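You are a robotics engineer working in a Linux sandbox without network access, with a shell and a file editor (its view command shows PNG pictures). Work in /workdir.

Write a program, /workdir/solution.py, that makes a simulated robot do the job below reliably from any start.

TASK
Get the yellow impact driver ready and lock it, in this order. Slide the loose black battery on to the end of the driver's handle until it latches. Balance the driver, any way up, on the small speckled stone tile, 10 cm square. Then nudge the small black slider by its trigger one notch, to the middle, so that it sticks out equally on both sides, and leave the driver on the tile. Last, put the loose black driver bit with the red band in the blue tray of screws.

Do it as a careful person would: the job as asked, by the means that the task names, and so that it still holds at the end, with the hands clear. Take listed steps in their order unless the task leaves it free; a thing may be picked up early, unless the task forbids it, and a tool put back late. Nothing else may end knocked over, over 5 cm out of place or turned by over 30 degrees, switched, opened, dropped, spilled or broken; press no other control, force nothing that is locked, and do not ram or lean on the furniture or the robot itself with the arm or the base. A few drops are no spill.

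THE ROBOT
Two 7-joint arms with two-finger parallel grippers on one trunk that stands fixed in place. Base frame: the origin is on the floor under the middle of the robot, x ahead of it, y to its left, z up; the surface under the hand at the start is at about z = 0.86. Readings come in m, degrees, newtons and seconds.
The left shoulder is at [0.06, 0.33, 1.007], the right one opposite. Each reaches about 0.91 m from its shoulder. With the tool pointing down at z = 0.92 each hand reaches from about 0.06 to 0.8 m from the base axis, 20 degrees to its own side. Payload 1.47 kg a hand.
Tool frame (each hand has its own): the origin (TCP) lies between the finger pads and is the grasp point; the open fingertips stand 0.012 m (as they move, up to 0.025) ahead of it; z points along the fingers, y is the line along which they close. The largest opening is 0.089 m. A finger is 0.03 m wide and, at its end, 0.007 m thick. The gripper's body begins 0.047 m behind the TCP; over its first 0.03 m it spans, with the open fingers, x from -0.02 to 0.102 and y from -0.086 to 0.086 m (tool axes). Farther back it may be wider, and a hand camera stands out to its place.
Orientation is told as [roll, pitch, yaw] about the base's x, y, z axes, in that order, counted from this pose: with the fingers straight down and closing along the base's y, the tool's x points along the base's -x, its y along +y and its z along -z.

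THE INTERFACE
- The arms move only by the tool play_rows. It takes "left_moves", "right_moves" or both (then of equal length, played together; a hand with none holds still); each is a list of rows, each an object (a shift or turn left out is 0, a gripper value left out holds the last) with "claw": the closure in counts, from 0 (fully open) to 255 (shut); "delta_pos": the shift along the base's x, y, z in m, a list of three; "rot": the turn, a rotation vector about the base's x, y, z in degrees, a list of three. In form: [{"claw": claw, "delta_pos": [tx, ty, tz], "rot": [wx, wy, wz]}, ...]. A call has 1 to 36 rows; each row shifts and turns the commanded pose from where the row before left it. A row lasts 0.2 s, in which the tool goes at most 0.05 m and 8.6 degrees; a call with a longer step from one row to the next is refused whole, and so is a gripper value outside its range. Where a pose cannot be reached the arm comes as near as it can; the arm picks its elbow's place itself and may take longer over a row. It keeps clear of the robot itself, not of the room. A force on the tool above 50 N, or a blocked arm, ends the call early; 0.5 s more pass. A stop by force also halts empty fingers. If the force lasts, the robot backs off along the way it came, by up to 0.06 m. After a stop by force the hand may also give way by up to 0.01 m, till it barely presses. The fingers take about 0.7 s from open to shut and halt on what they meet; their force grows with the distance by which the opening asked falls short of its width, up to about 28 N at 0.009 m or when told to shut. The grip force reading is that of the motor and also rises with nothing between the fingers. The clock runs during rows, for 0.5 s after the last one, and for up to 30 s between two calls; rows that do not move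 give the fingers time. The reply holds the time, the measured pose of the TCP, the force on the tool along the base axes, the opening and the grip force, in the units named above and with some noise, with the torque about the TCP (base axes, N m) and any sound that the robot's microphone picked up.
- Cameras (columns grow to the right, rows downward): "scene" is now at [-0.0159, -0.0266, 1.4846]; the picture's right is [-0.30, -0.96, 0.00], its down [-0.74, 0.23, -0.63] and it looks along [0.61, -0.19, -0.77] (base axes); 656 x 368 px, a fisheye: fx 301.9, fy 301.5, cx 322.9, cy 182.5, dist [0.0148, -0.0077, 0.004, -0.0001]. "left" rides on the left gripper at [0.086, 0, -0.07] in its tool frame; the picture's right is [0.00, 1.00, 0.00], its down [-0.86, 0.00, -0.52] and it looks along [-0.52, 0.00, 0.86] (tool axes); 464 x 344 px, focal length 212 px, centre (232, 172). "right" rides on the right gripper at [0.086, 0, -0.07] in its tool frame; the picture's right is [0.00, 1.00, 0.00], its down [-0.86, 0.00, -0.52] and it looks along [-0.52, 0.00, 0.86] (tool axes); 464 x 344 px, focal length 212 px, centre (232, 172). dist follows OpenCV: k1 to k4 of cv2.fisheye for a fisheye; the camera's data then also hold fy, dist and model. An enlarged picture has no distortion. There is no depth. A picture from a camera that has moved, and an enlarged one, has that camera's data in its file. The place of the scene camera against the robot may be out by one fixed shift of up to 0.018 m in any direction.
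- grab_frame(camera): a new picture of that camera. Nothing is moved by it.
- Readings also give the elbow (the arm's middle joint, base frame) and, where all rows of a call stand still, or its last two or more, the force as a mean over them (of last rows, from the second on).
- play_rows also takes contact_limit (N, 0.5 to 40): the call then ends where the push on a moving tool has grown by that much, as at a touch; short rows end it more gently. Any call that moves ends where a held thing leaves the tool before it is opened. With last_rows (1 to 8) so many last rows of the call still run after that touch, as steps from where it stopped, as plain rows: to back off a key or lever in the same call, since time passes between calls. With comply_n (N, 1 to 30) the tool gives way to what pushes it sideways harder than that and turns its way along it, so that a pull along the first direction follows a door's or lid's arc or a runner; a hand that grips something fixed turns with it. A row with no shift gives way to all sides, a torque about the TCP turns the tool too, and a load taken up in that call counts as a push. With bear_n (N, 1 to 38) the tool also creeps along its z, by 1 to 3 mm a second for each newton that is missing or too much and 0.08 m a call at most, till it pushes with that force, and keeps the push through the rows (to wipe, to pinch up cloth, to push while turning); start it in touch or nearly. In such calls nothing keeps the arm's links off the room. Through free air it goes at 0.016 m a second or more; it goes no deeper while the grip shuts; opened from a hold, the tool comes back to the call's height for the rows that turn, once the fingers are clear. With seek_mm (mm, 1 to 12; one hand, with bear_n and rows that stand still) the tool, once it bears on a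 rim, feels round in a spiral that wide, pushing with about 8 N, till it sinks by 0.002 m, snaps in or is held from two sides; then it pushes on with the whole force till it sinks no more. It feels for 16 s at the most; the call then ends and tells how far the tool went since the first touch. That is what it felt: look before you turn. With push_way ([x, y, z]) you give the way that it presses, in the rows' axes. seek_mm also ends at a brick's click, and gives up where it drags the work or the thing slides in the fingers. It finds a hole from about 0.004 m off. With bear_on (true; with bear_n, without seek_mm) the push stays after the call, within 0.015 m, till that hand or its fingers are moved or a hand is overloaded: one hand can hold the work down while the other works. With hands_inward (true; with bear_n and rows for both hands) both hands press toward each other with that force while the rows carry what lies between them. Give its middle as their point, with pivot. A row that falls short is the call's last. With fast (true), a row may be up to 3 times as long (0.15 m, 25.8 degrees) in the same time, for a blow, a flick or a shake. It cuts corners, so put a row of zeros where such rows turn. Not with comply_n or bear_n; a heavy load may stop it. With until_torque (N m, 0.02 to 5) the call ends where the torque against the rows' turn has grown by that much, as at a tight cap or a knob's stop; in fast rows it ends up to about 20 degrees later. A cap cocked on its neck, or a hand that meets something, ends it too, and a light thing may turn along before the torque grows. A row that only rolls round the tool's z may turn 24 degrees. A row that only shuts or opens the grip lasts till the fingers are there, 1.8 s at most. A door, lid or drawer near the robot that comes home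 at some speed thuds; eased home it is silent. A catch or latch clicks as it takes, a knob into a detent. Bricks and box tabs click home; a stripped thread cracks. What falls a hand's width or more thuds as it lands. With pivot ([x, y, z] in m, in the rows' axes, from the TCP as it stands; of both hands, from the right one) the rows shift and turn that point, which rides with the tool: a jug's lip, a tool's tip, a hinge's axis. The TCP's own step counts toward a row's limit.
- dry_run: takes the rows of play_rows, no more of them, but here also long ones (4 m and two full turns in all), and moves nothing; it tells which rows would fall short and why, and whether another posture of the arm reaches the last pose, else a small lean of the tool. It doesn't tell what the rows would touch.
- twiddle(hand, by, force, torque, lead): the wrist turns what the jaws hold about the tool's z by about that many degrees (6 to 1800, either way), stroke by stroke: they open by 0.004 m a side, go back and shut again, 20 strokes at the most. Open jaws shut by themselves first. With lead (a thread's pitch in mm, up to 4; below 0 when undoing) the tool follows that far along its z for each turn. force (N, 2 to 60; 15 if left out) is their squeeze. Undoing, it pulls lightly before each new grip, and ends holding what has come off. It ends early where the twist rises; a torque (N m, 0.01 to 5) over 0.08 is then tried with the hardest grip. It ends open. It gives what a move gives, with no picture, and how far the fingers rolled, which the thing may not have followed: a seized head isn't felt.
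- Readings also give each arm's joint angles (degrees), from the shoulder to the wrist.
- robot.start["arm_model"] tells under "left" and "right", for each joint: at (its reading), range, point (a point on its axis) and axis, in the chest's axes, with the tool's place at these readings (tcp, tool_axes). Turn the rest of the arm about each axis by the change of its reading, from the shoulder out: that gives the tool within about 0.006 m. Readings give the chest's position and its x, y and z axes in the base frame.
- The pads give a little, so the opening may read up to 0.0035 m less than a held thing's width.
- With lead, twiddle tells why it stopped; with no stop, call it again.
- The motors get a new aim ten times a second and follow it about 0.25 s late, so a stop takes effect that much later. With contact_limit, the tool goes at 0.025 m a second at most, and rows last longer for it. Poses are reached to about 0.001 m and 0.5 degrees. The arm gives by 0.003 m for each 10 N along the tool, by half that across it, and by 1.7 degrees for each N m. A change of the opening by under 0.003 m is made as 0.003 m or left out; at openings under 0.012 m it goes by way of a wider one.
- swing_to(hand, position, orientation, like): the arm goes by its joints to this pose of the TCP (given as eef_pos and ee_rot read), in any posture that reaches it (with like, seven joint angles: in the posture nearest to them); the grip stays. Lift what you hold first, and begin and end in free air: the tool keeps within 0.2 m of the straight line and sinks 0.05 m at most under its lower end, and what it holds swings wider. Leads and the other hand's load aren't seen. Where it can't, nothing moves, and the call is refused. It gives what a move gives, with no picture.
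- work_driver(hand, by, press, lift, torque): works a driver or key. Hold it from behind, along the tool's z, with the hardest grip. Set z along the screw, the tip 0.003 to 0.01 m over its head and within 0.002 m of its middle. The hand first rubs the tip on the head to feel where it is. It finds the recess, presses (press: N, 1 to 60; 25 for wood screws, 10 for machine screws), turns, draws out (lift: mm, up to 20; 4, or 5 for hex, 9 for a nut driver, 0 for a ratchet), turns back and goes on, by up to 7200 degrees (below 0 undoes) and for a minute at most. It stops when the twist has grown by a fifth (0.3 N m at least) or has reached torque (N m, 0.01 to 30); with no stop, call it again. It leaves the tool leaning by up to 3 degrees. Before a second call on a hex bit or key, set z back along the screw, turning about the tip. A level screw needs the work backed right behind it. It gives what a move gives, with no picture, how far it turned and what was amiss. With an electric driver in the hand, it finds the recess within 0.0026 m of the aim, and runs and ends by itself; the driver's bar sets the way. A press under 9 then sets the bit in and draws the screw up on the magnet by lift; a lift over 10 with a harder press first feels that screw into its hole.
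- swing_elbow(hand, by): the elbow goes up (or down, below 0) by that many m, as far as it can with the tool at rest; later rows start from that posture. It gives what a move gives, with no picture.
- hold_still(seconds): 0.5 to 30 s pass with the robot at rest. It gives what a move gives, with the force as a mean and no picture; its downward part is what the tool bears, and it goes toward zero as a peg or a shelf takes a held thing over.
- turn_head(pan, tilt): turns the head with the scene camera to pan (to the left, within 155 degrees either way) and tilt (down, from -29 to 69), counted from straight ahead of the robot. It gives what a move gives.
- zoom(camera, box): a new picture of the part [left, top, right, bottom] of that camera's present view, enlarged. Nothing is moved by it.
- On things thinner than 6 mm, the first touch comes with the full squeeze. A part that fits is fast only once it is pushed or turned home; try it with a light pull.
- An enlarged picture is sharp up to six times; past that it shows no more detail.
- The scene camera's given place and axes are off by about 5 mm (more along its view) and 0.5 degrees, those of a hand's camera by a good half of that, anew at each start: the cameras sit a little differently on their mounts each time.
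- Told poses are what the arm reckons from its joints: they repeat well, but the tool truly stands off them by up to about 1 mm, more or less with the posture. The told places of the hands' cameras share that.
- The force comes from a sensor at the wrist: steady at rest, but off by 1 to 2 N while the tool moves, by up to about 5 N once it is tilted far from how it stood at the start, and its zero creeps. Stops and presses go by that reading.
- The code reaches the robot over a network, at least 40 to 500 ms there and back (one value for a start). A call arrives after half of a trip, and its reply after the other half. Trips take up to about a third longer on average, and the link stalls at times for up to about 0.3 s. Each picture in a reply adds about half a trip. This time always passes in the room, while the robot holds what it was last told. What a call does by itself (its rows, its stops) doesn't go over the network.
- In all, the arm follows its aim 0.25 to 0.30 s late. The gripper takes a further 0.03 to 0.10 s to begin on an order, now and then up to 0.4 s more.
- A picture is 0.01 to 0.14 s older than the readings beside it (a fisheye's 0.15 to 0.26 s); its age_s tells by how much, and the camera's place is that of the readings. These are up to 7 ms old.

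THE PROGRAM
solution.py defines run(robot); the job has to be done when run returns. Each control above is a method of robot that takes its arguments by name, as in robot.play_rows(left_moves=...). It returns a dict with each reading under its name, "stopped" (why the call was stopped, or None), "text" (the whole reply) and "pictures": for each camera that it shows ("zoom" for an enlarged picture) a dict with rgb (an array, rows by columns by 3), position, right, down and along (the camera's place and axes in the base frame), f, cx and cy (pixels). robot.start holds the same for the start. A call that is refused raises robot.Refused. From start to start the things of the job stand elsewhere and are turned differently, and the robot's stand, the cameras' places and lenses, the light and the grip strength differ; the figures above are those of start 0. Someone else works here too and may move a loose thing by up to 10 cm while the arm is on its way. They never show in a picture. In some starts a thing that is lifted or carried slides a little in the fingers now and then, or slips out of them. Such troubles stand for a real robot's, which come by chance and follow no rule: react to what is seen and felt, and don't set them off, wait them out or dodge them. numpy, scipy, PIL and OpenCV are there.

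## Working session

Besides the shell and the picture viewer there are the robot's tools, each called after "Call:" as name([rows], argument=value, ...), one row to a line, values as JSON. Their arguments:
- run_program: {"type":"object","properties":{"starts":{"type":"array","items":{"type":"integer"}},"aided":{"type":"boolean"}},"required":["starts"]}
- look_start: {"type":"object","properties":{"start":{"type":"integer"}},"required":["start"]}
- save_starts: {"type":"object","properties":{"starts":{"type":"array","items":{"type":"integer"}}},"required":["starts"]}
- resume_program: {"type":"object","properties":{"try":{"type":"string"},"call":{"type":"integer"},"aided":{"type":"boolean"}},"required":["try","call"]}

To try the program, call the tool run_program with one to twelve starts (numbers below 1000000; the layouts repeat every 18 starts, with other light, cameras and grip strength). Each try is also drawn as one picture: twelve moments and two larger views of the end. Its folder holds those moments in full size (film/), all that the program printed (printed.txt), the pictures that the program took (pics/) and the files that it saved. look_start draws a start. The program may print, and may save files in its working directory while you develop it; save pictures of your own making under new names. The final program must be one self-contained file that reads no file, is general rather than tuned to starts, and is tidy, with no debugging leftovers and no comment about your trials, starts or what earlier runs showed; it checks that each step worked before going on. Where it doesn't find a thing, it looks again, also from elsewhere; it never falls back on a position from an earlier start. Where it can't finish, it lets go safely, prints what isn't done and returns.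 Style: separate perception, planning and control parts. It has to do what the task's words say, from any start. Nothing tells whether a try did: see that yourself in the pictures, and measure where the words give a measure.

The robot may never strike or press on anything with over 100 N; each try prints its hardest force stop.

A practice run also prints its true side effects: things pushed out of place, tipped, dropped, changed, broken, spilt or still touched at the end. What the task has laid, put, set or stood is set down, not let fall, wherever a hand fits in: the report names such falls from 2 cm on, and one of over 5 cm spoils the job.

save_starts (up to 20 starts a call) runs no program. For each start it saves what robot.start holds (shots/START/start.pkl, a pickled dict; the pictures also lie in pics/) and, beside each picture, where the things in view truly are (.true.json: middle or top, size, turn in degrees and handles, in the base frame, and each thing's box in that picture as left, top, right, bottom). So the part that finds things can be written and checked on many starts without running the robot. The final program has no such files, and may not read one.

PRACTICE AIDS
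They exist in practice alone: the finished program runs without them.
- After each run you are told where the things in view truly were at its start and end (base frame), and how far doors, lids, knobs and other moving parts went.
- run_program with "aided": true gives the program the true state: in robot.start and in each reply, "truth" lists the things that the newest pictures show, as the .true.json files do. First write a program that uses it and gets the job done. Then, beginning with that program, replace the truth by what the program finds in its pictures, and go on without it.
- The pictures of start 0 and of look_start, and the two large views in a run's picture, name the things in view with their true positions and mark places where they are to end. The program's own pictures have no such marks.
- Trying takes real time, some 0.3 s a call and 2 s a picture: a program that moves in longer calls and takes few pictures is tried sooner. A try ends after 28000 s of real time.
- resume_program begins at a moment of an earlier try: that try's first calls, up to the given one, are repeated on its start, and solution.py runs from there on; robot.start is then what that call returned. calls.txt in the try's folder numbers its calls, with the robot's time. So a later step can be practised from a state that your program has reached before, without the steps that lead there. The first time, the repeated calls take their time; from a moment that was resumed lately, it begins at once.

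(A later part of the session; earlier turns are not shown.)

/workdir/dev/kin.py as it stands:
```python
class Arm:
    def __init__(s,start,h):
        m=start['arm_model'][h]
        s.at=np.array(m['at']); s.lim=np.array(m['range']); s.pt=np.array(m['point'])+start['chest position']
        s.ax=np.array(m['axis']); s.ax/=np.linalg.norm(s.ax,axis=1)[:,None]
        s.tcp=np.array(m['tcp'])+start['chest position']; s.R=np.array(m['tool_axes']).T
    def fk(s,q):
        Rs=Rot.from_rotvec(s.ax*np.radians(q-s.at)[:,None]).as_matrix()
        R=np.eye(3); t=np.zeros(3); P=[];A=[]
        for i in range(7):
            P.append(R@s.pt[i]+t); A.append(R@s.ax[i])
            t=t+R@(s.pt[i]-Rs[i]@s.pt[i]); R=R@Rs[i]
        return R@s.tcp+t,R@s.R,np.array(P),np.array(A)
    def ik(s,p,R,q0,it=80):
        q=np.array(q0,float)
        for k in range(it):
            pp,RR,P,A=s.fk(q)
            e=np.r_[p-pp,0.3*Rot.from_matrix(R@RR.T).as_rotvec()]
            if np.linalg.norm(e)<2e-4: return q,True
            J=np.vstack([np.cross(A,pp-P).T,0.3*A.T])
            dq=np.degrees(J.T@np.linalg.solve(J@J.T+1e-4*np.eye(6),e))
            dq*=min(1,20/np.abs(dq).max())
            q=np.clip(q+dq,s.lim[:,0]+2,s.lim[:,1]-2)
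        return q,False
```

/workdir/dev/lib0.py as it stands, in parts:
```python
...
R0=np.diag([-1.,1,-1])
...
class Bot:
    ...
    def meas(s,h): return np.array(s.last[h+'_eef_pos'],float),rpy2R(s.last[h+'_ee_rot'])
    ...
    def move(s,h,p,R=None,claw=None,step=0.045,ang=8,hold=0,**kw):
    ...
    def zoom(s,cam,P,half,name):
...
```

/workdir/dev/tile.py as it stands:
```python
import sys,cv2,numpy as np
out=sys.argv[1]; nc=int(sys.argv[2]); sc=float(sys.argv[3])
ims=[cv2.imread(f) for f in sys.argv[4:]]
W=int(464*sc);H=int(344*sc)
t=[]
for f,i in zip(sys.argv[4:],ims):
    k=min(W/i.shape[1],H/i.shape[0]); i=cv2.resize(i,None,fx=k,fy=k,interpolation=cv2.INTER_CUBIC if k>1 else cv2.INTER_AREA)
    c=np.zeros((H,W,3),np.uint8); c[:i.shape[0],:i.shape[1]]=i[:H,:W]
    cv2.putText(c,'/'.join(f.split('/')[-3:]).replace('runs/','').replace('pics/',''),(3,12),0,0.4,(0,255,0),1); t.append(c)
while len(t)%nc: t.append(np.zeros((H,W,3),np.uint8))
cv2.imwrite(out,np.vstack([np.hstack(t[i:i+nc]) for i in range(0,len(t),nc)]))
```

Call:
run_program(starts=[0], aided=true)

```text
start 0: the program ran to its end; ended at 28 s after 22 calls; force stops 0; side effects: top driver is still touched; top driver pack is still touched; picture: runs/003_start0/film.png
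truly, at the start (base frame, m): yellow impact driver middle [0.44, -0.15, 0.948], turned 180.0 degrees; black countertop sample middle [0.356, 0.093, 0.87], turned 111.0 degrees; yellow impact driver direction slider middle [0.469, -0.146, 0.918], slid to 0.004 (shut -0.004, open 0.004); driver bit middle [0.388, 0.194, 0.864], turned 13.0 degrees; screw tray middle [0.62, 0.0, 0.877], turned -90.0 degrees; yellow impact driver trigger middle [0.448, -0.15, 0.938], slid to -0.0 (shut 0.0, open 0.008); yellow impact driver battery middle [0.365, -0.08, 0.883], turned -180.0 degrees; caulking gun trigger middle [0.425, -0.354, 0.878], turned to -0.0 degrees (shut 0.0, open 20.0); caulking gun middle [0.413, -0.412, 0.881], turned 10.0 degrees; tack cloth middle [0.368, 0.347, 0.863], its own corners [[0.44, 0.436, 0.864], [0.283, 0.419, 0.863], [0.298, 0.262, 0.863], [0.454, 0.279, 0.864]], 100% lying open; cabinet screw middle [0.591, 0.049, 0.868], turned -88.0 degrees
truly, at the end (base frame, m): yellow impact driver middle [0.44, -0.15, 0.948], turned 180.0 degrees; black countertop sample middle [0.356, 0.093, 0.87], turned 111.0 degrees; yellow impact driver direction slider middle [0.469, -0.146, 0.918], slid to 0.004 (shut -0.004, open 0.004); driver bit middle [0.388, 0.194, 0.864], turned 13.0 degrees; screw tray middle [0.62, 0.0, 0.877], turned -90.0 degrees; yellow impact driver battery middle [0.345, -0.08, 1.063], turned 180.0 degrees; yellow impact driver trigger middle [0.448, -0.15, 0.938], slid to -0.0 (shut 0.0, open 0.008); cabinet screw middle [0.592, -0.021, 0.868], turned -85.0 degrees; cabinet screw middle [0.61, -0.02, 0.868], turned -88.0 degrees; caulking gun trigger middle [0.425, -0.354, 0.878], turned to -0.0 degrees (shut 0.0, open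 20.0); cabinet screw middle [0.591, 0.049, 0.868], turned -88.0 degrees; cabinet screw middle [0.612, 0.047, 0.868], turned -94.0 degrees; cabinet screw middle [0.632, 0.047, 0.868], turned -96.0 degrees; shipping label middle [0.738, -0.03, 0.88], turned -90.0 degrees; caulking gun middle [0.413, -0.412, 0.881], turned 10.0 degrees; smudged door middle [0.88, -0.13, 0.869], turned -90.0 degrees
truly, parts that move: yellow impact driver direction slider slides from -4 (shut) to 4 (open) mm: 4 at the start, 4 to 4 on the way, 4 at the end; yellow impact driver trigger slides from 0 (shut) to 8 (open) mm: -0 at the start, -0 to -0 on the way, -0 at the end; caulking gun trigger turns from 0 (shut) to 20 (open) degrees: -0 at the start, -0 to -0 on the way, -0 at the end; yellow impact driver battery gauge button slides from 0 (shut) to 3 (open) mm: -0 at the start, -0 to -0 on the way, -0 at the end; yellow impact driver battery release catch slides from 0 (shut) to 3 (open) mm: -0 at the start, -0 to -0 on the way, -0 at the end
, 1.072], 'handles': [[0.284, -0.062, 1.072]], 'axis': [1.0, 0.0, 0.0], 'now': -0.0}
   T {'name': 'yellow impact driver battery release catch', 'centre': [0.285, -0.08, 1.053], 'handles': [[0.284, -0.08, 1.053]], 'axis': [1.0, 0.0, 0.0], 'now': -0.0}
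   T {'name': 'yellow impact driver trigger', 'centre': [0.448, -0.15, 0.938], 'handles': [[0.44, -0.15, 0.938]], 'axis': [1.0, 0.0, 0.0], 'now': -0.0}
swing right [0.4801, -0.2439, 1.109] [45.9, -7.9, -62.6, 118.5, 58.3, 93.2, 62.5] None
move right [ 0.48   -0.244   1.0092] [ -0. -70.  90.] err 0.0009 0.3 F [-0.2, -1.1, 1.5] M [-0.14, -0.01, 0.01] w 0.0889 t 19.8 None []
a1 (344, 464, 3) {'position': array([ 0.4805, -0.3407,  0.9517]), 'right': array([-1.0e+00, -2.8e-03, -5.0e-04]), 'down': array([-0.    , -0.1982,  0.9802]), 'along': array([-0.0028,  0.9802,  0.1982]), 'f': 214.0, 'cx': 233.0, 'cy': 173.5, 'age_s': 0.04}
a2 (344, 464, 3) {'position': array([ 0.4805, -0.3407,  0.9518]), 'right': array([-1.0e+00, -2.8e-03, -6.0e-04]), 'down': array([-1.000e-04, -1.980e-01,  9.802e-01]), 'along': array([-0.0028,  0.9802,  0.198 ]), 'f': 489.8, 'cx': -35.8, 'cy': 110.8, 'age_s': 0.037}
move right [ 0.48  -0.15   0.975] [ -0. -70.  90.] err 0.0006 0.3 F [-0.2, -1.1, 1.5] M [-0.13, -0.01, 0.0] w 0.0889 t 25.2 None []
grip right 0.0508 27.0 [-1.8, -0.9, 1.3]
   T {'name': 'yellow impact driver', 'centre': [0.44, -0.15, 0.948], 'size': [0.19, 0.061, 0.176], 'yaw': 180.0, 'tilt': 0, 'foot_top_z': [0.86, 1.036], 'handles': [[0.48, -0.15, 0.977]]}
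   T {'name': 'yellow impact driver direction slider', 'centre': [0.469, -0.146, 0.918], 'handles': [[0.469, -0.122, 0.917]], 'axis': [0.01, 1.0, 0.0], 'now': 0.004}
   T {'name': 'yellow impact driver battery', 'centre': [0.345, -0.08, 1.063], 'size': [0.114, 0.074, 0.046], 'yaw': 180.0, 'tilt': 0, 'foot_top_z': [1.04, 1.086]}
   T {'name': 'yellow impact driver trigger', 'centre': [0.448, -0.15, 0.938], 'handles': [[0.44, -0.15, 0.938]], 'axis': [1.0, -0.01, 0.0], 'now': -0.0}
a3 (656, 656, 3) {'position': array([-0.0159, -0.0266,  1.4846]), 'right': array([-0.2954, -0.9554,  0.    ]), 'down': array([-0.7386,  0.2283, -0.6343]), 'along': array([ 0.606 , -0.1874, -0.7731]), 'f': 926.9, 'cx': 373.4, 'cy': 429.9, 'age_s': 0.235}
a4 (344, 464, 3) {'position': array([ 0.4798, -0.2455,  0.9182]), 'right': array([-1.e+00, -4.e-04,  8.e-03]), 'down': array([ 0.0079, -0.1991,  0.98  ]), 'along': array([0.0011, 0.98  , 0.1991]), 'f': 213.4, 'cx': 232.0, 'cy': 171.0, 'age_s': 0.027}
```

```bash
cd /workdir; R=runs/003_start0; cut -c1-250 $R/printed.txt | head -60; python3 dev/tile.py dev/t.png 3 1.2 $R/a?.png
```

```text
<class 'list'>
move right [ 0.4  -0.32  1.2 ] [0. 0. 0.] err 0.0005 0.2 F [-0.2, 0.4, 0.0] M [-0.03, -0.02, 0.01] w 0.0889 t 1.4 None []
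move left [ 0.35 -0.08  1.12] [0. 0. 0.] err 0.0011 0.0 F [-0.2, -0.1, -0.5] M [0.03, -0.03, 0.0] w 0.0889 t 4.1 None []
move left [ 0.35 -0.08  0.93] [0. 0. 0.] err 0.0004 0.0 F [0.2, -0.3, -0.4] M [0.04, 0.03, 0.0] w 0.0889 t 6.6 None []
a0 (656, 656, 3) {'position': array([-0.0159, -0.0266,  1.4846]), 'right': array([-0.2954, -0.9554,  0.    ]), 'down': array([-0.7386,  0.2283, -0.6343]), 'along': array([ 0.606 , -0.1874, -0.7731]), 'f': 1170.9, 'cx': 442.9, 'cy': 176.1, 'age_s': 0.
move left [ 0.35 -0.08  0.9 ] [0. 0. 0.] err 0.0005 0.0 F [-0.1, -0.2, 0.2] M [0.03, -0.01, 0.0] w 0.0889 t 8.8 None []
grip left 0.0739 27.5 [0.8, -0.3, -0.1]
time_s: 10.4
left_eef_pos: [0.35, -0.08, 0.9006]
left_ee_rot: [-0.1, -0.1, 0.1]
left_contact_force: [0.8, -0.3, -0.1]
left_mean force: [0.12, -0.21, 0.35]
left_moment: [-0.09, 0.12, 0.04]
left_width: 0.0739
left_grasp_force: 27.5
left_joint angles: [59.6, 10.2, -5.1, 115.9, 1.1, 53.9, -126.0]
left_elbow: [0.1158, 0.2431, 1.2859]
right_eef_pos: [0.3998, -0.32, 1.2003]
right_ee_rot: [0.0, 0.0, 0.0]
right_contact_force: [0.0, 0.0, -0.3]
right_mean force: [0.01, -0.02, -0.16]
right_moment: [0.0, 0.02, 0.0]
right_width: 0.0889
right_grasp_force: 0.0
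right_joint angles: [65.6, -31.9, -39.4, 97.5, -20.5, 107.0, -155.6]
right_elbow: [0.0411, -0.4531, 1.2768]
left joints allow a turn about the tool's z of: [50.0, -310.0]
chest position: [-0.0, 0.0002, 1.007]
chest axes: [[1.0, 0.0, 0.0], [0.0, 1.0, 0.0], [0.0, 0.0, 1.0]]
head pan, tilt: [-17.2, 50.6]
move left [ 0.33 -0.08  1.08] [0. 0. 0.] err 0.0004 0.1 F [0.2, 0.0, -4.2] M [0.0, 0.09, 0.0] w 0.0739 t 13.1 None []
time_s: 13.1
left_eef_pos: [0.33, -0.0798, 1.0804]
left_ee_rot: [-0.1, 0.1, 0.0]
left_contact_force: [0.2, 0.0, -4.2]
left_mean force: [0.19, -0.08, -3.97]
left_moment: [0.0, 0.09, 0.0]
left_width: 0.0739
left_grasp_force: 28.4
left_joint angles: [58.9, 2.4, -2.3, 95.5, 0.2, 82.1, -123.5]
left_elbow: [0.0949, 0.2759, 1.298]
right_eef_pos: [0.3999, -0.32, 1.2002]
right_ee_rot: [0.0, 0.0, 0.0]
right_contact_force: [0.0, 0.1, -0.2]
right_mean force: [-0.02, -0.01, -0.19]
right_moment: [-0.02, 0.01, 0.0]
right_width: 0.0889
right_grasp_force: 0.1
right_joint angles: [65.6, -31.9, -39.4, 97.5, -20.5, 107.0, -155.6]
right_elbow: [0.0411, -0.4531, 1.2768]
left joints allow a turn about the tool's z of: [50.0, -300.0]
chest position: [-0.0, 0.0002, 1.007]
chest axes: [[1.0, 0.0, 0.0], [0.0, 1.0, 0.0], [0.0, 0.0, 1.0]]
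head pan, tilt: [-17.2, 50.6]
   T {'name': 'yellow impact driver', 'centre': [0.44, -0.15, 0.948], 'size': [0.19, 0.061, 0.176], 'yaw': 180.0, 'tilt': 0, 'foot_top_z': [0.86, 1.036], 'handles': [[0.48, -0.15, 0.977]]}
   T {'name': 'yellow impact driver direction slider', 'centre': [0.469, -0.146, 0.918], 'handles': [[0.469, -0.122, 0.917]], 'axis': [0.0, 1.0, 0.0], 'now': 0.004}
   T {'name': 'yellow impact driver battery', 'centre': [0.345, -0.08, 1.063], 'size': [0.114, 0.074, 0.046], 'yaw': 180.0, 'tilt': 0, 'foot_top_z': [1.04, 1.086]}
   T {'name': 'yellow impact driver battery gauge button', 'centre': [0.285, -0.062, 1.072], 'handles': [[0.284, -0.062, 1.072]], 'axis': [1.0, 0.0, 0.0], 'now': -0.0}
   T {'name': 'yellow impact driver battery release catch', 'centre': [0.285, -0.08, 1.053], 'handles': [[0.284, -0.08, 1.053]], 'axis': [1.0, 0.0, 0.0], 'now': -0.0}
   T {'name': 'yellow impact driver trigger', 'centre': [0.448, -0.15, 0.938], 'handles': [[0.44, -0.15, 0.938]], 'axis': [1.0, 0.0, 0.0], 'now': -0.0}
```

View /workdir/dev/t.png

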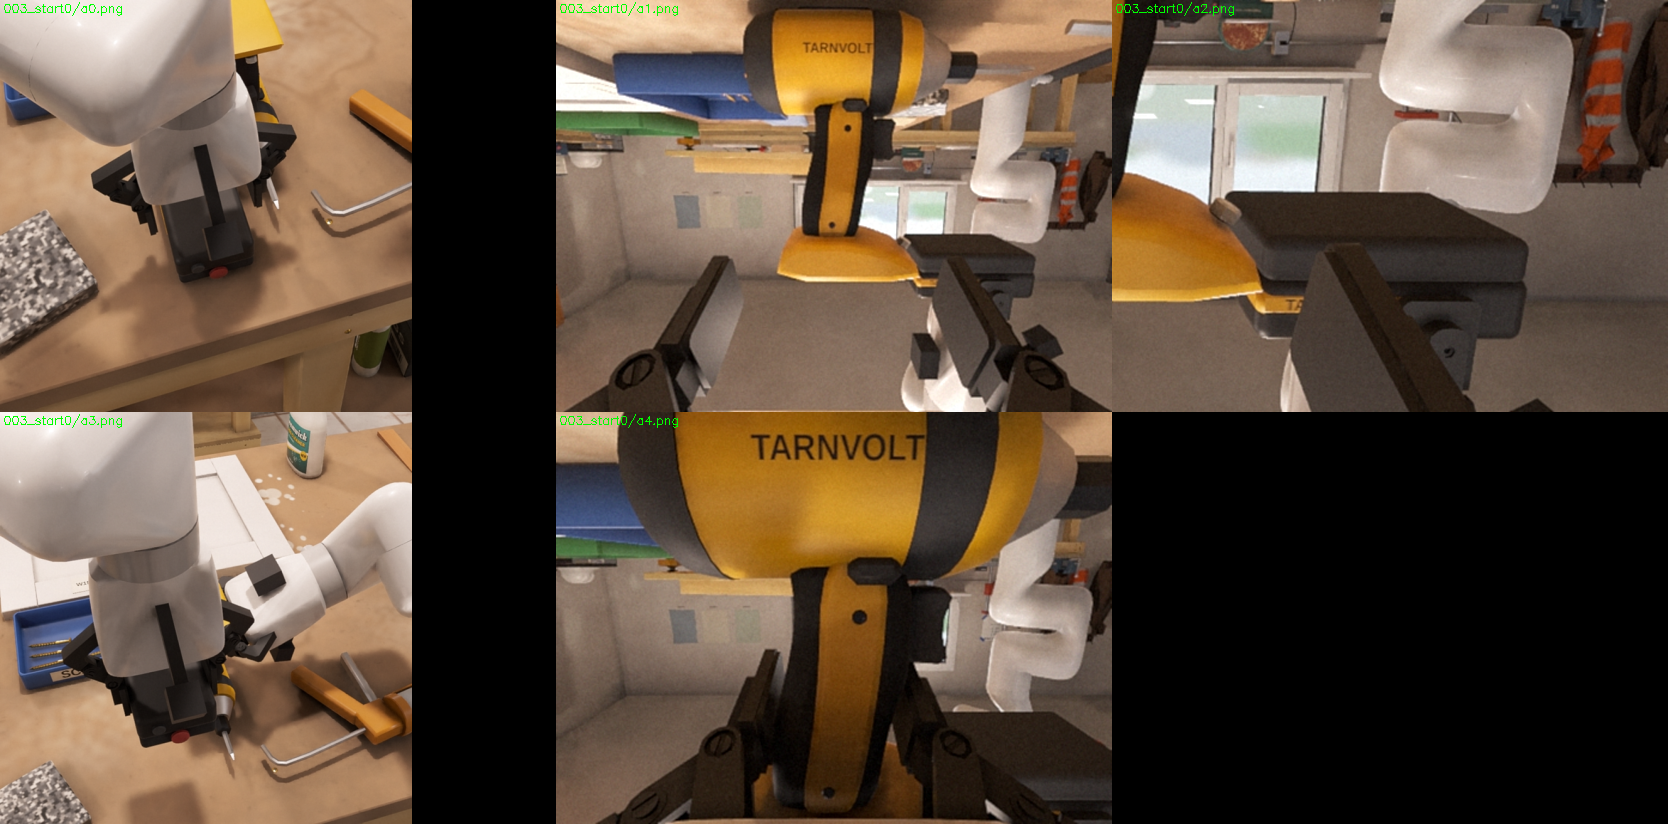

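```bash
cd /workdir; cat >> dev/lib0.py <<'E'
def truth(b,cam='scene',keys=('impact',)):
    T=b.r.grab_frame(camera=cam)['truth']
    for t in T:
        if any(k in t['name'] for k in keys) and 'button' not in t['name'] and 'catch' not in t['name']: print('   T',t['name'][-12:],{k:v for k,v in t.items() if k in('centre','yaw','tilt','now','foot_top_z','size')})
def extra(r):
    return [l for l in r['text'].split('\n') if not l.startswith(('left','right','chest','head','time_s'))]
def grip(b,h,claw):
    b.last=b.r.play_rows(**{h+'_moves':[{'claw':claw}]})
    print('grip',h,b.last[h+'_width'],b.last[h+'_grasp_force'],b.last[h+'_contact_force'],extra(b.last))
def step(b,h,d,n=1,**kw):
    r=b.last=b.r.play_rows(**{h+'_moves':[{'delta_pos':[x/n for x in d]}]*n},**kw)
    b.cmd[h]=(b.cmd[h][0]+d,b.cmd[h][1]) if not r['stopped'] else b.meas(h)
    print(h[0],r[h+'_eef_pos'],r[h+'_ee_rot'],'FL',r['left_contact_force'],'ML',r['left_moment'],'FR',r['right_contact_force'],r[h+'_width'],r['stopped'],extra(r))
    return r
E
cat dev/lib0.py dev/kin.py > solution.py; cat >> solution.py <<'E'
def run(robot):
    b=Bot(robot)
    print(list(robot.start))
    b.move('left',[0.335,-0.15,1.0775])
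    b.zoom('right',[0.42,-0.15,1.02],230,'a0')
    for i in range(16):
        r=step(b,'left',[0.01 if i<10 else 0.005,0,0],contact_limit=15)
        if r['stopped']: break
    truth(b)
    b.zoom('scene',[0.45,-0.15,1.02],100,'a1')
    b.zoom('right',[0.42,-0.15,1.02],230,'a2')
E
```

```text
(no output)
```

Call:
resume_program(try="003_start0", call=22, aided=true)

```text
start 0: the program ran to its end; ended at 46 s after 24 calls; force stops 0; side effects: top driver is still touched; top driver pack is still touched; picture: runs/004_start0/film.png
truly, at the start (base frame, m): yellow impact driver middle [0.44, -0.15, 0.948], turned 180.0 degrees; black countertop sample middle [0.356, 0.093, 0.87], turned 111.0 degrees; yellow impact driver direction slider middle [0.469, -0.146, 0.918], slid to 0.004 (shut -0.004, open 0.004); driver bit middle [0.388, 0.194, 0.864], turned 13.0 degrees; screw tray middle [0.62, 0.0, 0.877], turned -90.0 degrees; yellow impact driver trigger middle [0.448, -0.15, 0.938], slid to -0.0 (shut 0.0, open 0.008); yellow impact driver battery middle [0.365, -0.08, 0.883], turned -180.0 degrees; caulking gun trigger middle [0.425, -0.354, 0.878], turned to -0.0 degrees (shut 0.0, open 20.0); caulking gun middle [0.413, -0.412, 0.881], turned 10.0 degrees; tack cloth middle [0.368, 0.347, 0.863], its own corners [[0.44, 0.436, 0.864], [0.283, 0.419, 0.863], [0.298, 0.262, 0.863], [0.454, 0.279, 0.864]], 100% lying open; cabinet screw middle [0.591, 0.049, 0.868], turned -88.0 degrees
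truly, at the end (base frame, m): yellow impact driver middle [0.442, -0.151, 0.948], turned 179.0 degrees; black countertop sample middle [0.356, 0.093, 0.87], turned 111.0 degrees; yellow impact driver direction slider middle [0.471, -0.148, 0.918], slid to 0.004 (shut -0.004, open 0.004); driver bit middle [0.388, 0.194, 0.864], turned 13.0 degrees; screw tray middle [0.62, 0.0, 0.877], turned -90.0 degrees; yellow impact driver battery middle [0.474, -0.152, 1.061], turned 180.0 degrees; yellow impact driver trigger middle [0.45, -0.151, 0.938], slid to -0.0 (shut 0.0, open 0.008); cabinet screw middle [0.592, -0.021, 0.868], turned -85.0 degrees; cabinet screw middle [0.61, -0.02, 0.868], turned -88.0 degrees; caulking gun trigger middle [0.425, -0.354, 0.878], turned to -0.0 degrees (shut 0.0, open 20.0); cabinet screw middle [0.591, 0.049, 0.868], turned -88.0 degrees; cabinet screw middle [0.612, 0.047, 0.868], turned -94.0 degrees; cabinet screw middle [0.632, 0.047, 0.868], turned -96.0 degrees; shipping label middle [0.738, -0.03, 0.88], turned -90.0 degrees; caulking gun middle [0.413, -0.412, 0.881], turned 10.0 degrees; smudged door middle [0.88, -0.13, 0.869], turned -90.0 degrees
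truly, parts that move: yellow impact driver direction slider slides from -4 (shut) to 4 (open) mm: 4 at the start, 4 to 4 on the way, 4 at the end; yellow impact driver trigger slides from 0 (shut) to 8 (open) mm: -0 at the start, -0 to -0 on the way, -0 at the end; caulking gun trigger turns from 0 (shut) to 20 (open) degrees: -0 at the start, -0 to -0 on the way, -0 at the end; yellow impact driver battery gauge button slides from 0 (shut) to 3 (open) mm: -0 at the start, -0 to -0 on the way, -0 at the end; yellow impact driver battery release catch slides from 0 (shut) to 3 (open) mm: -0 at the start, -0 to -0 on the way, -0 at the end
0772] [-0.1, 0.1, 0.1] FL [-0.3, -0.2, -4.4] ML [0.03, 0.02, 0.01] FR [-0.4, -0.7, 1.3] 0.0739 None []
l [0.3856, -0.15, 1.0777] [-0.1, 0.1, 0.0] FL [-0.1, -0.4, -4.3] ML [0.05, 0.03, 0.01] FR [-0.3, -0.7, 1.3] 0.0739 None []
l [0.3956, -0.1495, 1.0777] [-0.1, 0.1, 0.0] FL [0.4, -0.1, -4.3] ML [0.01, 0.12, 0.01] FR [-0.5, -0.7, 1.3] 0.0739 None []
l [0.4049, -0.1502, 1.0772] [-0.1, 0.1, 0.0] FL [-0.2, 0.1, -4.3] ML [0.0, 0.05, 0.01] FR [-0.5, -0.7, 1.5] 0.0739 None []
l [0.4155, -0.1496, 1.0771] [-0.1, 0.1, 0.0] FL [-0.1, -0.3, -4.1] ML [0.03, 0.05, -0.01] FR [-0.3, -0.7, 1.3] 0.0739 None []
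l [0.4259, -0.1496, 1.0774] [-0.1, 0.1, 0.0] FL [0.1, -0.1, -4.4] ML [0.01, 0.06, 0.0] FR [-0.5, -0.8, 1.3] 0.0739 None []
l [0.4352, -0.15, 1.0774] [-0.1, 0.1, 0.0] FL [-0.1, -0.4, -4.3] ML [0.06, 0.04, 0.01] FR [-0.4, -0.6, 1.5] 0.0739 None []
l [0.4404, -0.1497, 1.0772] [-0.1, 0.1, 0.0] FL [-0.3, 0.2, -4.0] ML [-0.03, 0.03, 0.01] FR [-0.5, -1.0, 1.6] 0.0739 None []
l [0.4455, -0.1502, 1.0779] [-0.1, 0.1, 0.0] FL [0.0, -0.2, -4.2] ML [0.03, 0.06, 0.0] FR [-0.5, -0.7, 1.6] 0.0739 None []
l [0.4504, -0.1499, 1.0778] [-0.1, 0.1, 0.0] FL [-0.2, -0.2, -4.1] ML [0.02, 0.04, 0.01] FR [-0.6, -0.8, 1.9] 0.0739 None []
l [0.4551, -0.1505, 1.0784] [-0.1, 0.0, 0.0] FL [-1.4, -0.3, -3.1] ML [0.07, 0.02, 0.0] FR [1.0, -0.7, 1.6] 0.0739 None []
l [0.457, -0.1507, 1.0782] [0.0, 0.4, -0.2] FL [-7.8, 1.0, -1.7] ML [0.07, 0.13, 0.03] FR [3.1, -1.2, 1.4] 0.0739 None []
l [0.4594, -0.1518, 1.0786] [-0.1, 0.8, -0.4] FL [-11.7, 0.7, -0.7] ML [0.07, 0.27, 0.02] FR [8.1, -1.4, 1.3] 0.0739 None []
   T mpact driver {'centre': [0.442, -0.151, 0.948], 'size': [0.19, 0.061, 0.176], 'yaw': 179.0, 'tilt': 0, 'foot_top_z': [0.86, 1.036]}
   T ction slider {'centre': [0.471, -0.148, 0.918], 'now': 0.004}
   T iver battery {'centre': [0.474, -0.152, 1.061], 'size': [0.114, 0.074, 0.046], 'yaw': 180.0, 'tilt': 1, 'foot_top_z': [1.037, 1.084]}
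   T iver trigger {'centre': [0.45, -0.151, 0.938], 'now': -0.0}
a1 (656, 656, 3) {'position': array([-0.016 , -0.0266,  1.4846]), 'right': array([-0.2954, -0.9554,  0.    ]), 'down': array([-0.7385,  0.2283, -0.6344]), 'along': array([ 0.6061, -0.1874, -0.773 ]), 'f': 924.6, 'cx': 363.0, 'cy': 446.4, 'age_s': 0.23}
a2 (344, 464, 3) {'position': array([ 0.4808, -0.2475,  0.9181]), 'right': array([-0.9998,  0.0032,  0.0206]), 'down': array([ 0.0195, -0.1993,  0.9798]), 'along': array([0.0073, 0.98  , 0.1992]), 'f': 213.4, 'cx': 230.6, 'cy': 171.0, 'age_s': 0.045}
```

```bash
cd /workdir; tail -12 runs/004_start0/calls.txt; head -3 runs/004_start0/printed.txt | cut -c1-900; cat dev/lib0.py dev/kin.py > solution.py; cat >> solution.py <<'E'
def run(robot):
    b=Bot(robot)
    for i in range(10):
        r=step(b,'left',[0.003,0,0],contact_limit=25)
        if r['stopped'] or extra(r) or r['left_contact_force'][0]<-40: break
    print(r['text'])
    truth(b)
    b.zoom('scene',[0.45,-0.15,1.02],100,'a1')
    b.zoom('right',[0.42,-0.15,1.02],230,'a2')
E
```

```text
35 40.2 s play_rows
36 41.1 s play_rows
37 42.0 s play_rows
38 42.9 s play_rows
39 43.8 s play_rows
40 44.7 s play_rows
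41 45.5 s play_rows
42 45.7 s grab_frame
43 45.8 s grab_frame
44 46.0 s zoom
45 46.2 s grab_frame
46 46.4 s zoom
['stopped', 'text', 'time_s', 'left_eef_pos', 'left_ee_rot', 'left_contact_force', 'left_moment', 'left_width', 'left_grasp_force', 'left_joint angles', 'left_elbow', 'right_eef_pos', 'right_ee_rot', 'right_contact_force', 'right_moment', 'right_width', 'right_grasp_force', 'right_joint angles', 'right_elbow', 'chest position', 'chest axes', 'head pan, tilt', '1.01 times; it has an f, cx and cy of its own', 'truth', 'pictures', 'arm_model']
move left [ 0.335  -0.15    1.0775] [-0.1  0.1  0. ] err 0.0007 0.1 F [-0.2, -0.5, -3.9] M [0.05, 0.02, 0.01] w 0.0739 t 29.0 None []
a0 (344, 464, 3) {'position': array([ 0.4791, -0.246 ,  0.9179]), 'right': array([-1.    ,  0.0012,  0.0062]), 'down': array([ 0.0058, -0.201 ,  0.9796]), 'along': array([0.0025, 0.9796, 0.201 ]), 'f': 213.4, 'cx': 230.6, 'cy': 171.0, 'age_s': 0.034}
```

Call:
resume_program(try="004_start0", call=41, aided=true)

```text
start 0: the program ran to its end; ended at 55 s after 15 calls; force stops 0; side effects: top driver is still touched; top driver pack is still touched; picture: runs/005_start0/film.png
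truly, at the start (base frame, m): yellow impact driver middle [0.44, -0.15, 0.948], turned 180.0 degrees; black countertop sample middle [0.356, 0.093, 0.87], turned 111.0 degrees; yellow impact driver direction slider middle [0.469, -0.146, 0.918], slid to 0.004 (shut -0.004, open 0.004); driver bit middle [0.388, 0.194, 0.864], turned 13.0 degrees; screw tray middle [0.62, 0.0, 0.877], turned -90.0 degrees; yellow impact driver trigger middle [0.448, -0.15, 0.938], slid to -0.0 (shut 0.0, open 0.008); yellow impact driver battery middle [0.365, -0.08, 0.883], turned -180.0 degrees; caulking gun trigger middle [0.425, -0.354, 0.878], turned to -0.0 degrees (shut 0.0, open 20.0); caulking gun middle [0.413, -0.412, 0.881], turned 10.0 degrees; tack cloth middle [0.368, 0.347, 0.863], its own corners [[0.44, 0.436, 0.864], [0.283, 0.419, 0.863], [0.298, 0.262, 0.863], [0.454, 0.279, 0.864]], 100% lying open; cabinet screw middle [0.591, 0.049, 0.868], turned -88.0 degrees
truly, at the end (base frame, m): yellow impact driver middle [0.441, -0.151, 0.948], turned 179.0 degrees; black countertop sample middle [0.356, 0.093, 0.87], turned 111.0 degrees; yellow impact driver direction slider middle [0.471, -0.147, 0.918], slid to 0.004 (shut -0.004, open 0.004); driver bit middle [0.388, 0.194, 0.864], turned 13.0 degrees; screw tray middle [0.62, 0.0, 0.877], turned -90.0 degrees; yellow impact driver battery middle [0.505, -0.148, 1.06], turned 180.0 degrees; yellow impact driver battery gauge button middle [0.446, -0.13, 1.069], slid to -0.0 (shut 0.0, open 0.003); yellow impact driver trigger middle [0.449, -0.151, 0.939], slid to -0.0 (shut 0.0, open 0.008); yellow impact driver battery release catch middle [0.446, -0.148, 1.05], slid to -0.0 (shut 0.0, open 0.003);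 caulking gun trigger middle [0.425, -0.354, 0.878], turned to -0.0 degrees (shut 0.0, open 20.0); shipping label middle [0.738, -0.03, 0.88], turned -90.0 degrees; caulking gun middle [0.413, -0.412, 0.881], turned 10.0 degrees; smudged door middle [0.88, -0.13, 0.869], turned -90.0 degrees
truly, parts that move: yellow impact driver direction slider slides from -4 (shut) to 4 (open) mm: 4 at the start, 4 to 4 on the way, 4 at the end; yellow impact driver trigger slides from 0 (shut) to 8 (open) mm: -0 at the start, -0 to -0 on the way, -0 at the end; caulking gun trigger turns from 0 (shut) to 20 (open) degrees: -0 at the start, -0 to -0 on the way, -0 at the end; yellow impact driver battery gauge button slides from 0 (shut) to 3 (open) mm: -0 at the start, -0 to -0 on the way, -0 at the end; yellow impact driver battery release catch slides from 0 (shut) to 3 (open) mm: -0 at the start, -0 to -0 on the way, -0 at the end
0.01, 0.0] FR [0.7, -2.4, 3.4] 0.0739 None []
l [0.4809, -0.1501, 1.0783] [-0.1, 0.1, 0.0] FL [-0.3, 0.5, -2.9] ML [-0.01, 0.01, 0.01] FR [0.1, -2.1, 4.2] 0.0739 None []
l [0.4832, -0.1501, 1.0782] [-0.1, 0.1, 0.0] FL [-0.3, -0.5, -3.1] ML [0.02, 0.01, 0.0] FR [-0.1, -2.1, 4.3] 0.0739 None []
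l [0.4864, -0.1499, 1.0781] [-0.2, 0.0, 0.0] FL [-0.3, -0.2, -2.4] ML [-0.01, 0.02, 0.01] FR [0.9, -2.1, 4.5] 0.0739 None []
l [0.4887, -0.149, 1.0779] [-0.4, 0.0, 0.0] FL [-0.8, -0.5, -1.7] ML [-0.06, -0.04, 0.0] FR [0.9, -2.2, 4.3] 0.0739 None []
l [0.4888, -0.1489, 1.0779] [-0.4, 0.0, 0.0] FL [-0.7, -0.5, -1.2] ML [-0.08, -0.02, -0.01] FR [1.2, -1.9, 3.9] 0.0739 None []
l [0.4903, -0.1481, 1.0778] [-0.5, 0.1, -0.2] FL [-2.0, -1.2, 0.2] ML [-0.16, 0.02, -0.06] FR [2.5, -1.5, 4.0] 0.0739 None []
time_s: 54.2
left_eef_pos: [0.4903, -0.1481, 1.0778]
left_ee_rot: [-0.5, 0.1, -0.2]
left_contact_force: [-2.0, -1.2, 0.2]
left_moment: [-0.16, 0.02, -0.06]
left_width: 0.0739
left_grasp_force: 28.2
left_joint angles: [49.2, 51.8, -6.8, 20.8, 6.0, 107.3, -133.3]
left_elbow: [0.236, 0.1349, 1.1469]
right_eef_pos: [0.4804, -0.1505, 0.976]
right_ee_rot: [1.8, -70.2, 88.4]
right_contact_force: [2.5, -1.5, 4.0]
right_moment: [-0.07, 0.61, 0.08]
right_width: 0.0499
right_grasp_force: 25.0
right_joint angles: [49.6, 6.7, -56.7, 130.8, 74.9, 84.9, 45.2]
right_elbow: [0.1339, -0.311, 1.2951]
left joints allow a turn about the tool's z of: [30.0, 0.0]
chest position: [-0.0, 0.0002, 1.007]
chest axes: [[1.0, 0.0, 0.0], [0.0, 1.0, 0.0], [0.0, 0.0, 1.0]]
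head pan, tilt: [-17.2, 50.6]
   T mpact driver {'centre': [0.441, -0.151, 0.948], 'size': [0.19, 0.061, 0.176], 'yaw': 179.0, 'tilt': 1, 'foot_top_z': [0.858, 1.038]}
   T ction slider {'centre': [0.471, -0.147, 0.918], 'now': 0.004}
   T iver battery {'centre': [0.505, -0.148, 1.06], 'size': [0.114, 0.074, 0.046], 'yaw': 180.0, 'tilt': 1, 'foot_top_z': [1.037, 1.083]}
   T iver trigger {'centre': [0.449, -0.151, 0.939], 'now': -0.0}
a1 (656, 656, 3) {'position': array([-0.0159, -0.0266,  1.4846]), 'right': array([-0.2954, -0.9554,  0.    ]), 'down': array([-0.7386,  0.2284, -0.6343]), 'along': array([ 0.606 , -0.1873, -0.7731]), 'f': 924.6, 'cx': 363.0, 'cy': 446.4, 'age_s': 0.231}
a2 (344, 464, 3) {'position': array([ 0.4801, -0.247 ,  0.9189]), 'right': array([-0.9999, -0.0019,  0.0134]), 'down': array([ 0.0136, -0.1962,  0.9805]), 'along': array([8.000e-04, 9.805e-01, 1.962e-01]), 'f': 213.4, 'cx': 230.6, 'cy': 171.0, 'age_s': 0.046}
```

```bash
cd /workdir; head -12 runs/005_start0/printed.txt | cut -c1-300;  python3 dev/tile.py dev/t.png 2 1.4 runs/004_start0/a?.png runs/005_start0/a?.png
```

```text
l [0.4607, -0.1521, 1.0786] [0.0, 0.9, -0.4] FL [-14.3, 1.9, -0.1] ML [0.13, 0.32, 0.04] FR [9.8, -1.4, 1.3] 0.0739 None []
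l [0.462, -0.1524, 1.0788] [0.0, 1.2, -0.5] FL [-16.1, 1.9, 0.0] ML [0.1, 0.43, 0.04] FR [12.1, -1.3, 1.4] 0.0739 None []
l [0.4741, -0.1507, 1.0781] [-0.2, 0.0, 0.0] FL [0.1, -0.2, -2.4] ML [0.02, -0.08, 0.04] FR [-0.5, -2.8, 3.3] 0.0739 None []
l [0.4769, -0.1499, 1.0782] [-0.1, 0.1, 0.0] FL [-0.6, 0.2, -3.3] ML [0.0, 0.01, 0.0] FR [0.7, -2.4, 3.4] 0.0739 None []
l [0.4809, -0.1501, 1.0783] [-0.1, 0.1, 0.0] FL [-0.3, 0.5, -2.9] ML [-0.01, 0.01, 0.01] FR [0.1, -2.1, 4.2] 0.0739 None []
l [0.4832, -0.1501, 1.0782] [-0.1, 0.1, 0.0] FL [-0.3, -0.5, -3.1] ML [0.02, 0.01, 0.0] FR [-0.1, -2.1, 4.3] 0.0739 None []
l [0.4864, -0.1499, 1.0781] [-0.2, 0.0, 0.0] FL [-0.3, -0.2, -2.4] ML [-0.01, 0.02, 0.01] FR [0.9, -2.1, 4.5] 0.0739 None []
l [0.4887, -0.149, 1.0779] [-0.4, 0.0, 0.0] FL [-0.8, -0.5, -1.7] ML [-0.06, -0.04, 0.0] FR [0.9, -2.2, 4.3] 0.0739 None []
l [0.4888, -0.1489, 1.0779] [-0.4, 0.0, 0.0] FL [-0.7, -0.5, -1.2] ML [-0.08, -0.02, -0.01] FR [1.2, -1.9, 3.9] 0.0739 None []
l [0.4903, -0.1481, 1.0778] [-0.5, 0.1, -0.2] FL [-2.0, -1.2, 0.2] ML [-0.16, 0.02, -0.06] FR [2.5, -1.5, 4.0] 0.0739 None []
time_s: 54.2
left_eef_pos: [0.4903, -0.1481, 1.0778]
```

View /workdir/dev/t.png

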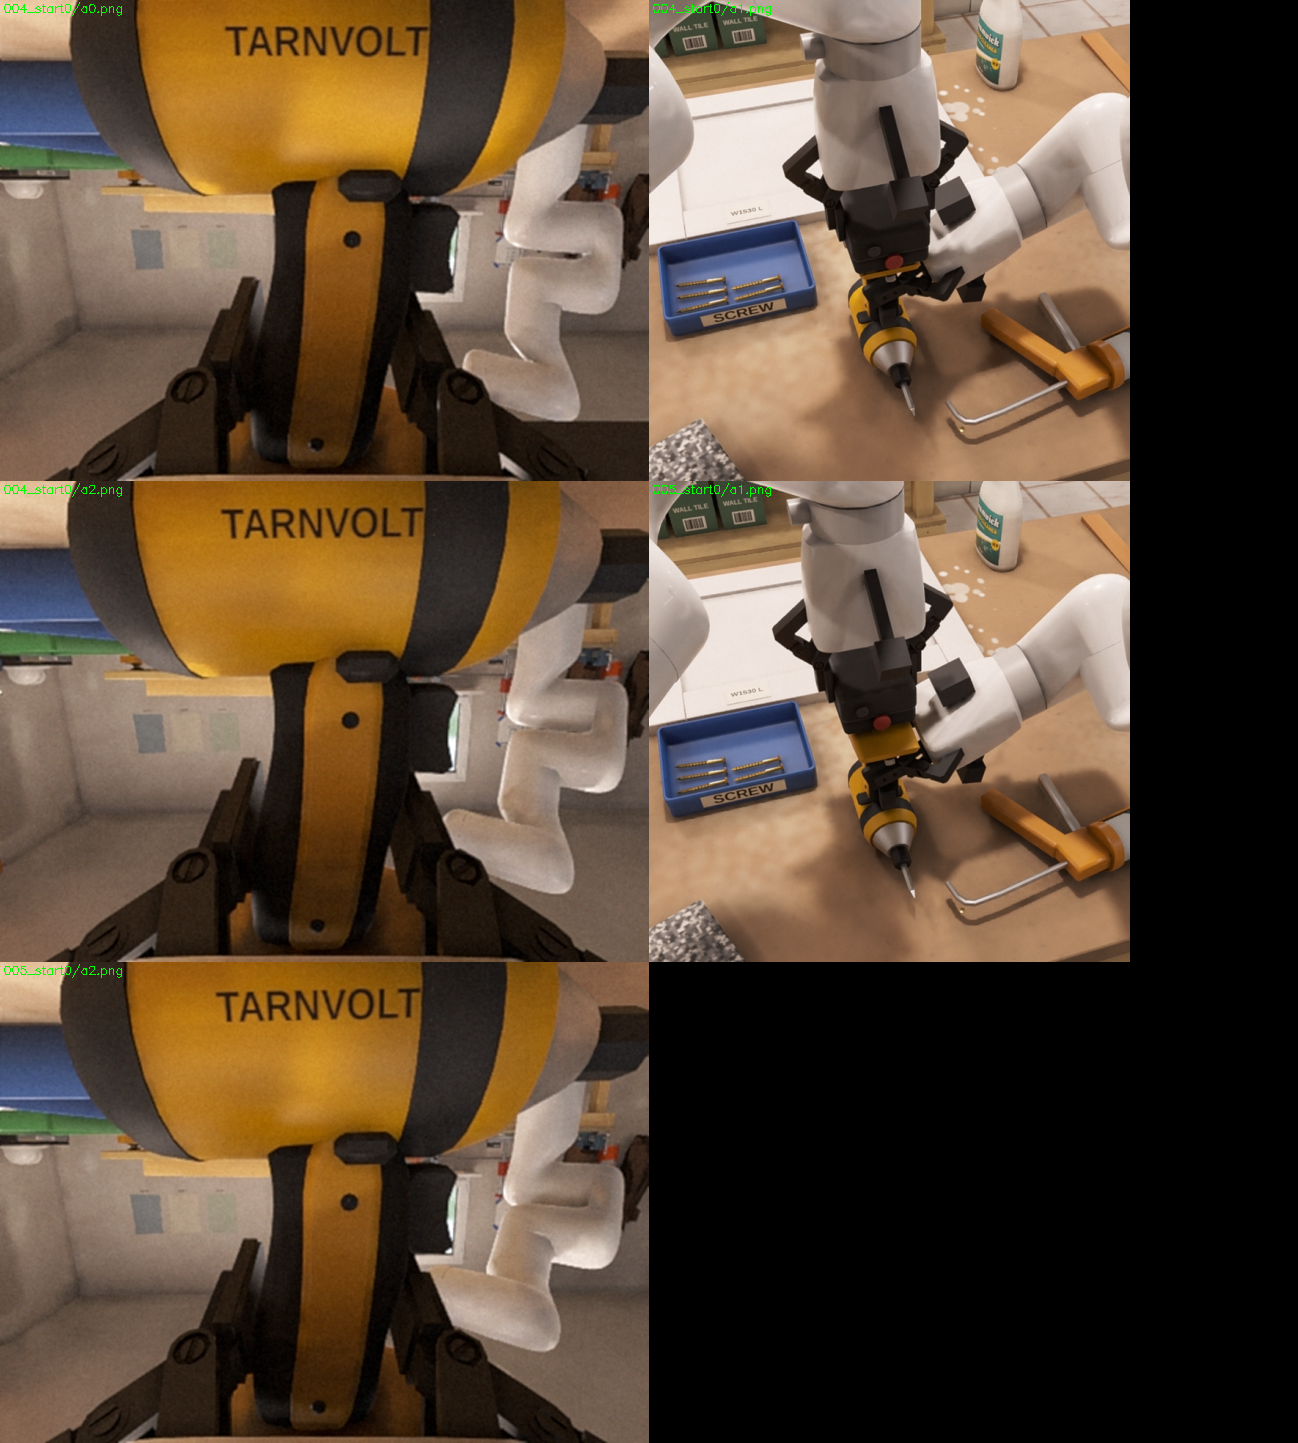

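```bash
cd /workdir; python3 - <<'E'
s=open('dev/lib0.py').read()
s=s.replace("""if not l.startswith(('left','right','chest','head','time_s'))]""","""if not l.startswith(('chest','head','time_s')+tuple(h+k for h in('left','right') for k in('_eef','_ee_','_contact','_mean','_moment','_width','_grasp','_joint','_elbow',' joints allow')))]""")
open('dev/lib0.py','w').write(s)
E
cat dev/lib0.py dev/kin.py > solution.py; cat >> solution.py <<'E'
def run(robot):
    b=Bot(robot)
    b.move('left',[0.335,-0.15,1.082],R0)
    b.move('left',[0.41,-0.15,1.082],R0)
    for i in range(12):
        r=step(b,'left',[0,0,-0.001])
        if r['left_contact_force'][2]>1: break
    truth(b)
    for i in range(24):
        r=step(b,'left',[0.008 if i<5 else 0.002,0,0])
        if r['stopped'] or extra(r) or r['left_contact_force'][0]<-40: break
        if i in(6,9,12): truth(b)
    truth(b)
    b.zoom('scene',[0.45,-0.15,1.02],100,'a1')
E
```

```text
(no output)
```

Call:
resume_program(try="003_start0", call=22, aided=true)

```text
start 0: the program ran to its end; ended at 44 s after 20 calls; force stops 0; side effects: top driver is still touched; top driver pack is still touched; picture: runs/006_start0/film.png
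truly, at the start (base frame, m): yellow impact driver middle [0.44, -0.15, 0.948], turned 180.0 degrees; black countertop sample middle [0.356, 0.093, 0.87], turned 111.0 degrees; yellow impact driver direction slider middle [0.469, -0.146, 0.918], slid to 0.004 (shut -0.004, open 0.004); driver bit middle [0.388, 0.194, 0.864], turned 13.0 degrees; screw tray middle [0.62, 0.0, 0.877], turned -90.0 degrees; yellow impact driver trigger middle [0.448, -0.15, 0.938], slid to -0.0 (shut 0.0, open 0.008); yellow impact driver battery middle [0.365, -0.08, 0.883], turned -180.0 degrees; caulking gun trigger middle [0.425, -0.354, 0.878], turned to -0.0 degrees (shut 0.0, open 20.0); caulking gun middle [0.413, -0.412, 0.881], turned 10.0 degrees; tack cloth middle [0.368, 0.347, 0.863], its own corners [[0.44, 0.436, 0.864], [0.283, 0.419, 0.863], [0.298, 0.262, 0.863], [0.454, 0.279, 0.864]], 100% lying open; cabinet screw middle [0.591, 0.049, 0.868], turned -88.0 degrees
truly, at the end (base frame, m): yellow impact driver middle [0.44, -0.15, 0.948], turned 180.0 degrees; black countertop sample middle [0.356, 0.093, 0.87], turned 111.0 degrees; yellow impact driver direction slider middle [0.469, -0.146, 0.918], slid to 0.004 (shut -0.004, open 0.004); driver bit middle [0.388, 0.194, 0.864], turned 13.0 degrees; screw tray middle [0.62, 0.0, 0.877], turned -90.0 degrees; yellow impact driver battery middle [0.469, -0.15, 1.059], turned 180.0 degrees; yellow impact driver battery gauge button middle [0.41, -0.132, 1.068], slid to -0.0 (shut 0.0, open 0.003); yellow impact driver trigger middle [0.447, -0.15, 0.938], slid to -0.0 (shut 0.0, open 0.008); yellow impact driver battery release catch middle [0.41, -0.15, 1.049], slid to -0.0 (shut 0.0, open 0.003); cabinet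 screw middle [0.592, -0.021, 0.868], turned -85.0 degrees; cabinet screw middle [0.61, -0.02, 0.868], turned -88.0 degrees; caulking gun trigger middle [0.425, -0.354, 0.878], turned to -0.0 degrees (shut 0.0, open 20.0); cabinet screw middle [0.591, 0.049, 0.868], turned -88.0 degrees; cabinet screw middle [0.612, 0.047, 0.868], turned -94.0 degrees; cabinet screw middle [0.632, 0.047, 0.868], turned -96.0 degrees; shipping label middle [0.738, -0.03, 0.88], turned -90.0 degrees
truly, parts that move: yellow impact driver direction slider slides from -4 (shut) to 4 (open) mm: 4 at the start, 4 to 4 on the way, 4 at the end; yellow impact driver trigger slides from 0 (shut) to 8 (open) mm: -0 at the start, -0 to -0 on the way, -0 at the end; caulking gun trigger turns from 0 (shut) to 20 (open) degrees: -0 at the start, -0 to -0 on the way, -0 at the end; yellow impact driver battery gauge button slides from 0 (shut) to 3 (open) mm: -0 at the start, -0 to -0 on the way, -0 at the end; yellow impact driver battery release catch slides from 0 (shut) to 3 (open) mm: -0 at the start, -0 to -0 on the way, -0 at the end
.03, 0.01] FR [-0.4, -0.8, 1.2] 0.0739 None []
l [0.4112, -0.15, 1.0789] [0.1, 0.0, 0.0] FL [-0.1, -0.4, -4.1] ML [0.06, 0.04, 0.01] FR [-0.3, -0.8, 1.2] 0.0739 None []
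l [0.4109, -0.1498, 1.0773] [0.1, 0.0, 0.0] FL [0.0, -0.3, -3.8] ML [0.04, 0.05, 0.01] FR [-0.4, -0.7, 1.3] 0.0739 None []
l [0.4107, -0.15, 1.0765] [-0.1, -0.4, 0.0] FL [1.1, 0.0, -2.1] ML [-0.1, -0.1, 0.02] FR [-0.6, -0.9, 1.2] 0.0739 None []
l [0.4107, -0.1502, 1.0764] [-0.1, -0.4, 0.0] FL [-0.1, 0.3, 1.4] ML [0.15, -0.12, 0.03] FR [0.1, -0.9, 1.1] 0.0739 None []
   T mpact driver {'centre': [0.44, -0.15, 0.948], 'size': [0.19, 0.061, 0.176], 'yaw': 180.0, 'tilt': 0, 'foot_top_z': [0.859, 1.036]}
   T ction slider {'centre': [0.469, -0.146, 0.918], 'now': 0.004}
   T iver battery {'centre': [0.426, -0.15, 1.059], 'size': [0.114, 0.074, 0.046], 'yaw': 180.0, 'tilt': 0, 'foot_top_z': [1.035, 1.082]}
   T iver trigger {'centre': [0.447, -0.15, 0.938], 'now': -0.0}
l [0.4168, -0.1508, 1.0765] [-0.1, -0.2, -0.1] FL [-2.3, 0.4, 2.7] ML [-0.03, -0.05, -0.02] FR [1.8, -1.2, 1.4] 0.0739 None []
l [0.4252, -0.1501, 1.0765] [-0.1, -0.2, -0.1] FL [-2.7, 0.4, 3.1] ML [-0.12, 0.02, -0.06] FR [1.4, -1.0, 1.2] 0.0739 None []
l [0.4338, -0.1497, 1.0766] [-0.1, -0.2, 0.0] FL [-2.3, -0.3, 1.8] ML [0.18, -0.23, 0.03] FR [2.0, -0.7, 1.4] 0.0739 None []
l [0.4412, -0.1501, 1.0765] [-0.1, -0.2, 0.0] FL [-1.0, -0.8, 1.3] ML [-0.19, 0.12, -0.04] FR [1.3, -2.0, 1.6] 0.0739 None []
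l [0.4495, -0.1502, 1.0767] [-0.1, -0.1, 0.0] FL [-1.5, -0.1, 1.1] ML [-0.22, 0.21, -0.03] FR [1.3, -2.2, 1.3] 0.0739 None []
l [0.4511, -0.1501, 1.0766] [-0.1, 0.0, -0.1] FL [-1.6, -0.8, 2.8] ML [-0.14, 0.15, -0.03] FR [0.6, -1.9, 1.1] 0.0739 None []
l [0.4536, -0.1501, 1.0769] [-0.1, 0.0, -0.2] FL [-2.3, -0.1, 3.0] ML [-0.15, -0.03, -0.05] FR [1.7, -1.8, 1.3] 0.0739 None ['heard: snap']
   T mpact driver {'centre': [0.44, -0.15, 0.948], 'size': [0.19, 0.061, 0.176], 'yaw': 180.0, 'tilt': 0, 'foot_top_z': [0.859, 1.036]}
   T ction slider {'centre': [0.469, -0.146, 0.918], 'now': 0.004}
   T iver battery {'centre': [0.469, -0.15, 1.059], 'size': [0.114, 0.074, 0.046], 'yaw': 180.0, 'tilt': 0, 'foot_top_z': [1.036, 1.083]}
   T iver trigger {'centre': [0.447, -0.15, 0.938], 'now': -0.0}
a1 (656, 656, 3) {'position': array([-0.016 , -0.0266,  1.4846]), 'right': array([-0.2954, -0.9554,  0.    ]), 'down': array([-0.7386,  0.2284, -0.6343]), 'along': array([ 0.606 , -0.1873, -0.7731]), 'f': 924.6, 'cx': 363.0, 'cy': 446.4, 'age_s': 0.217}
```

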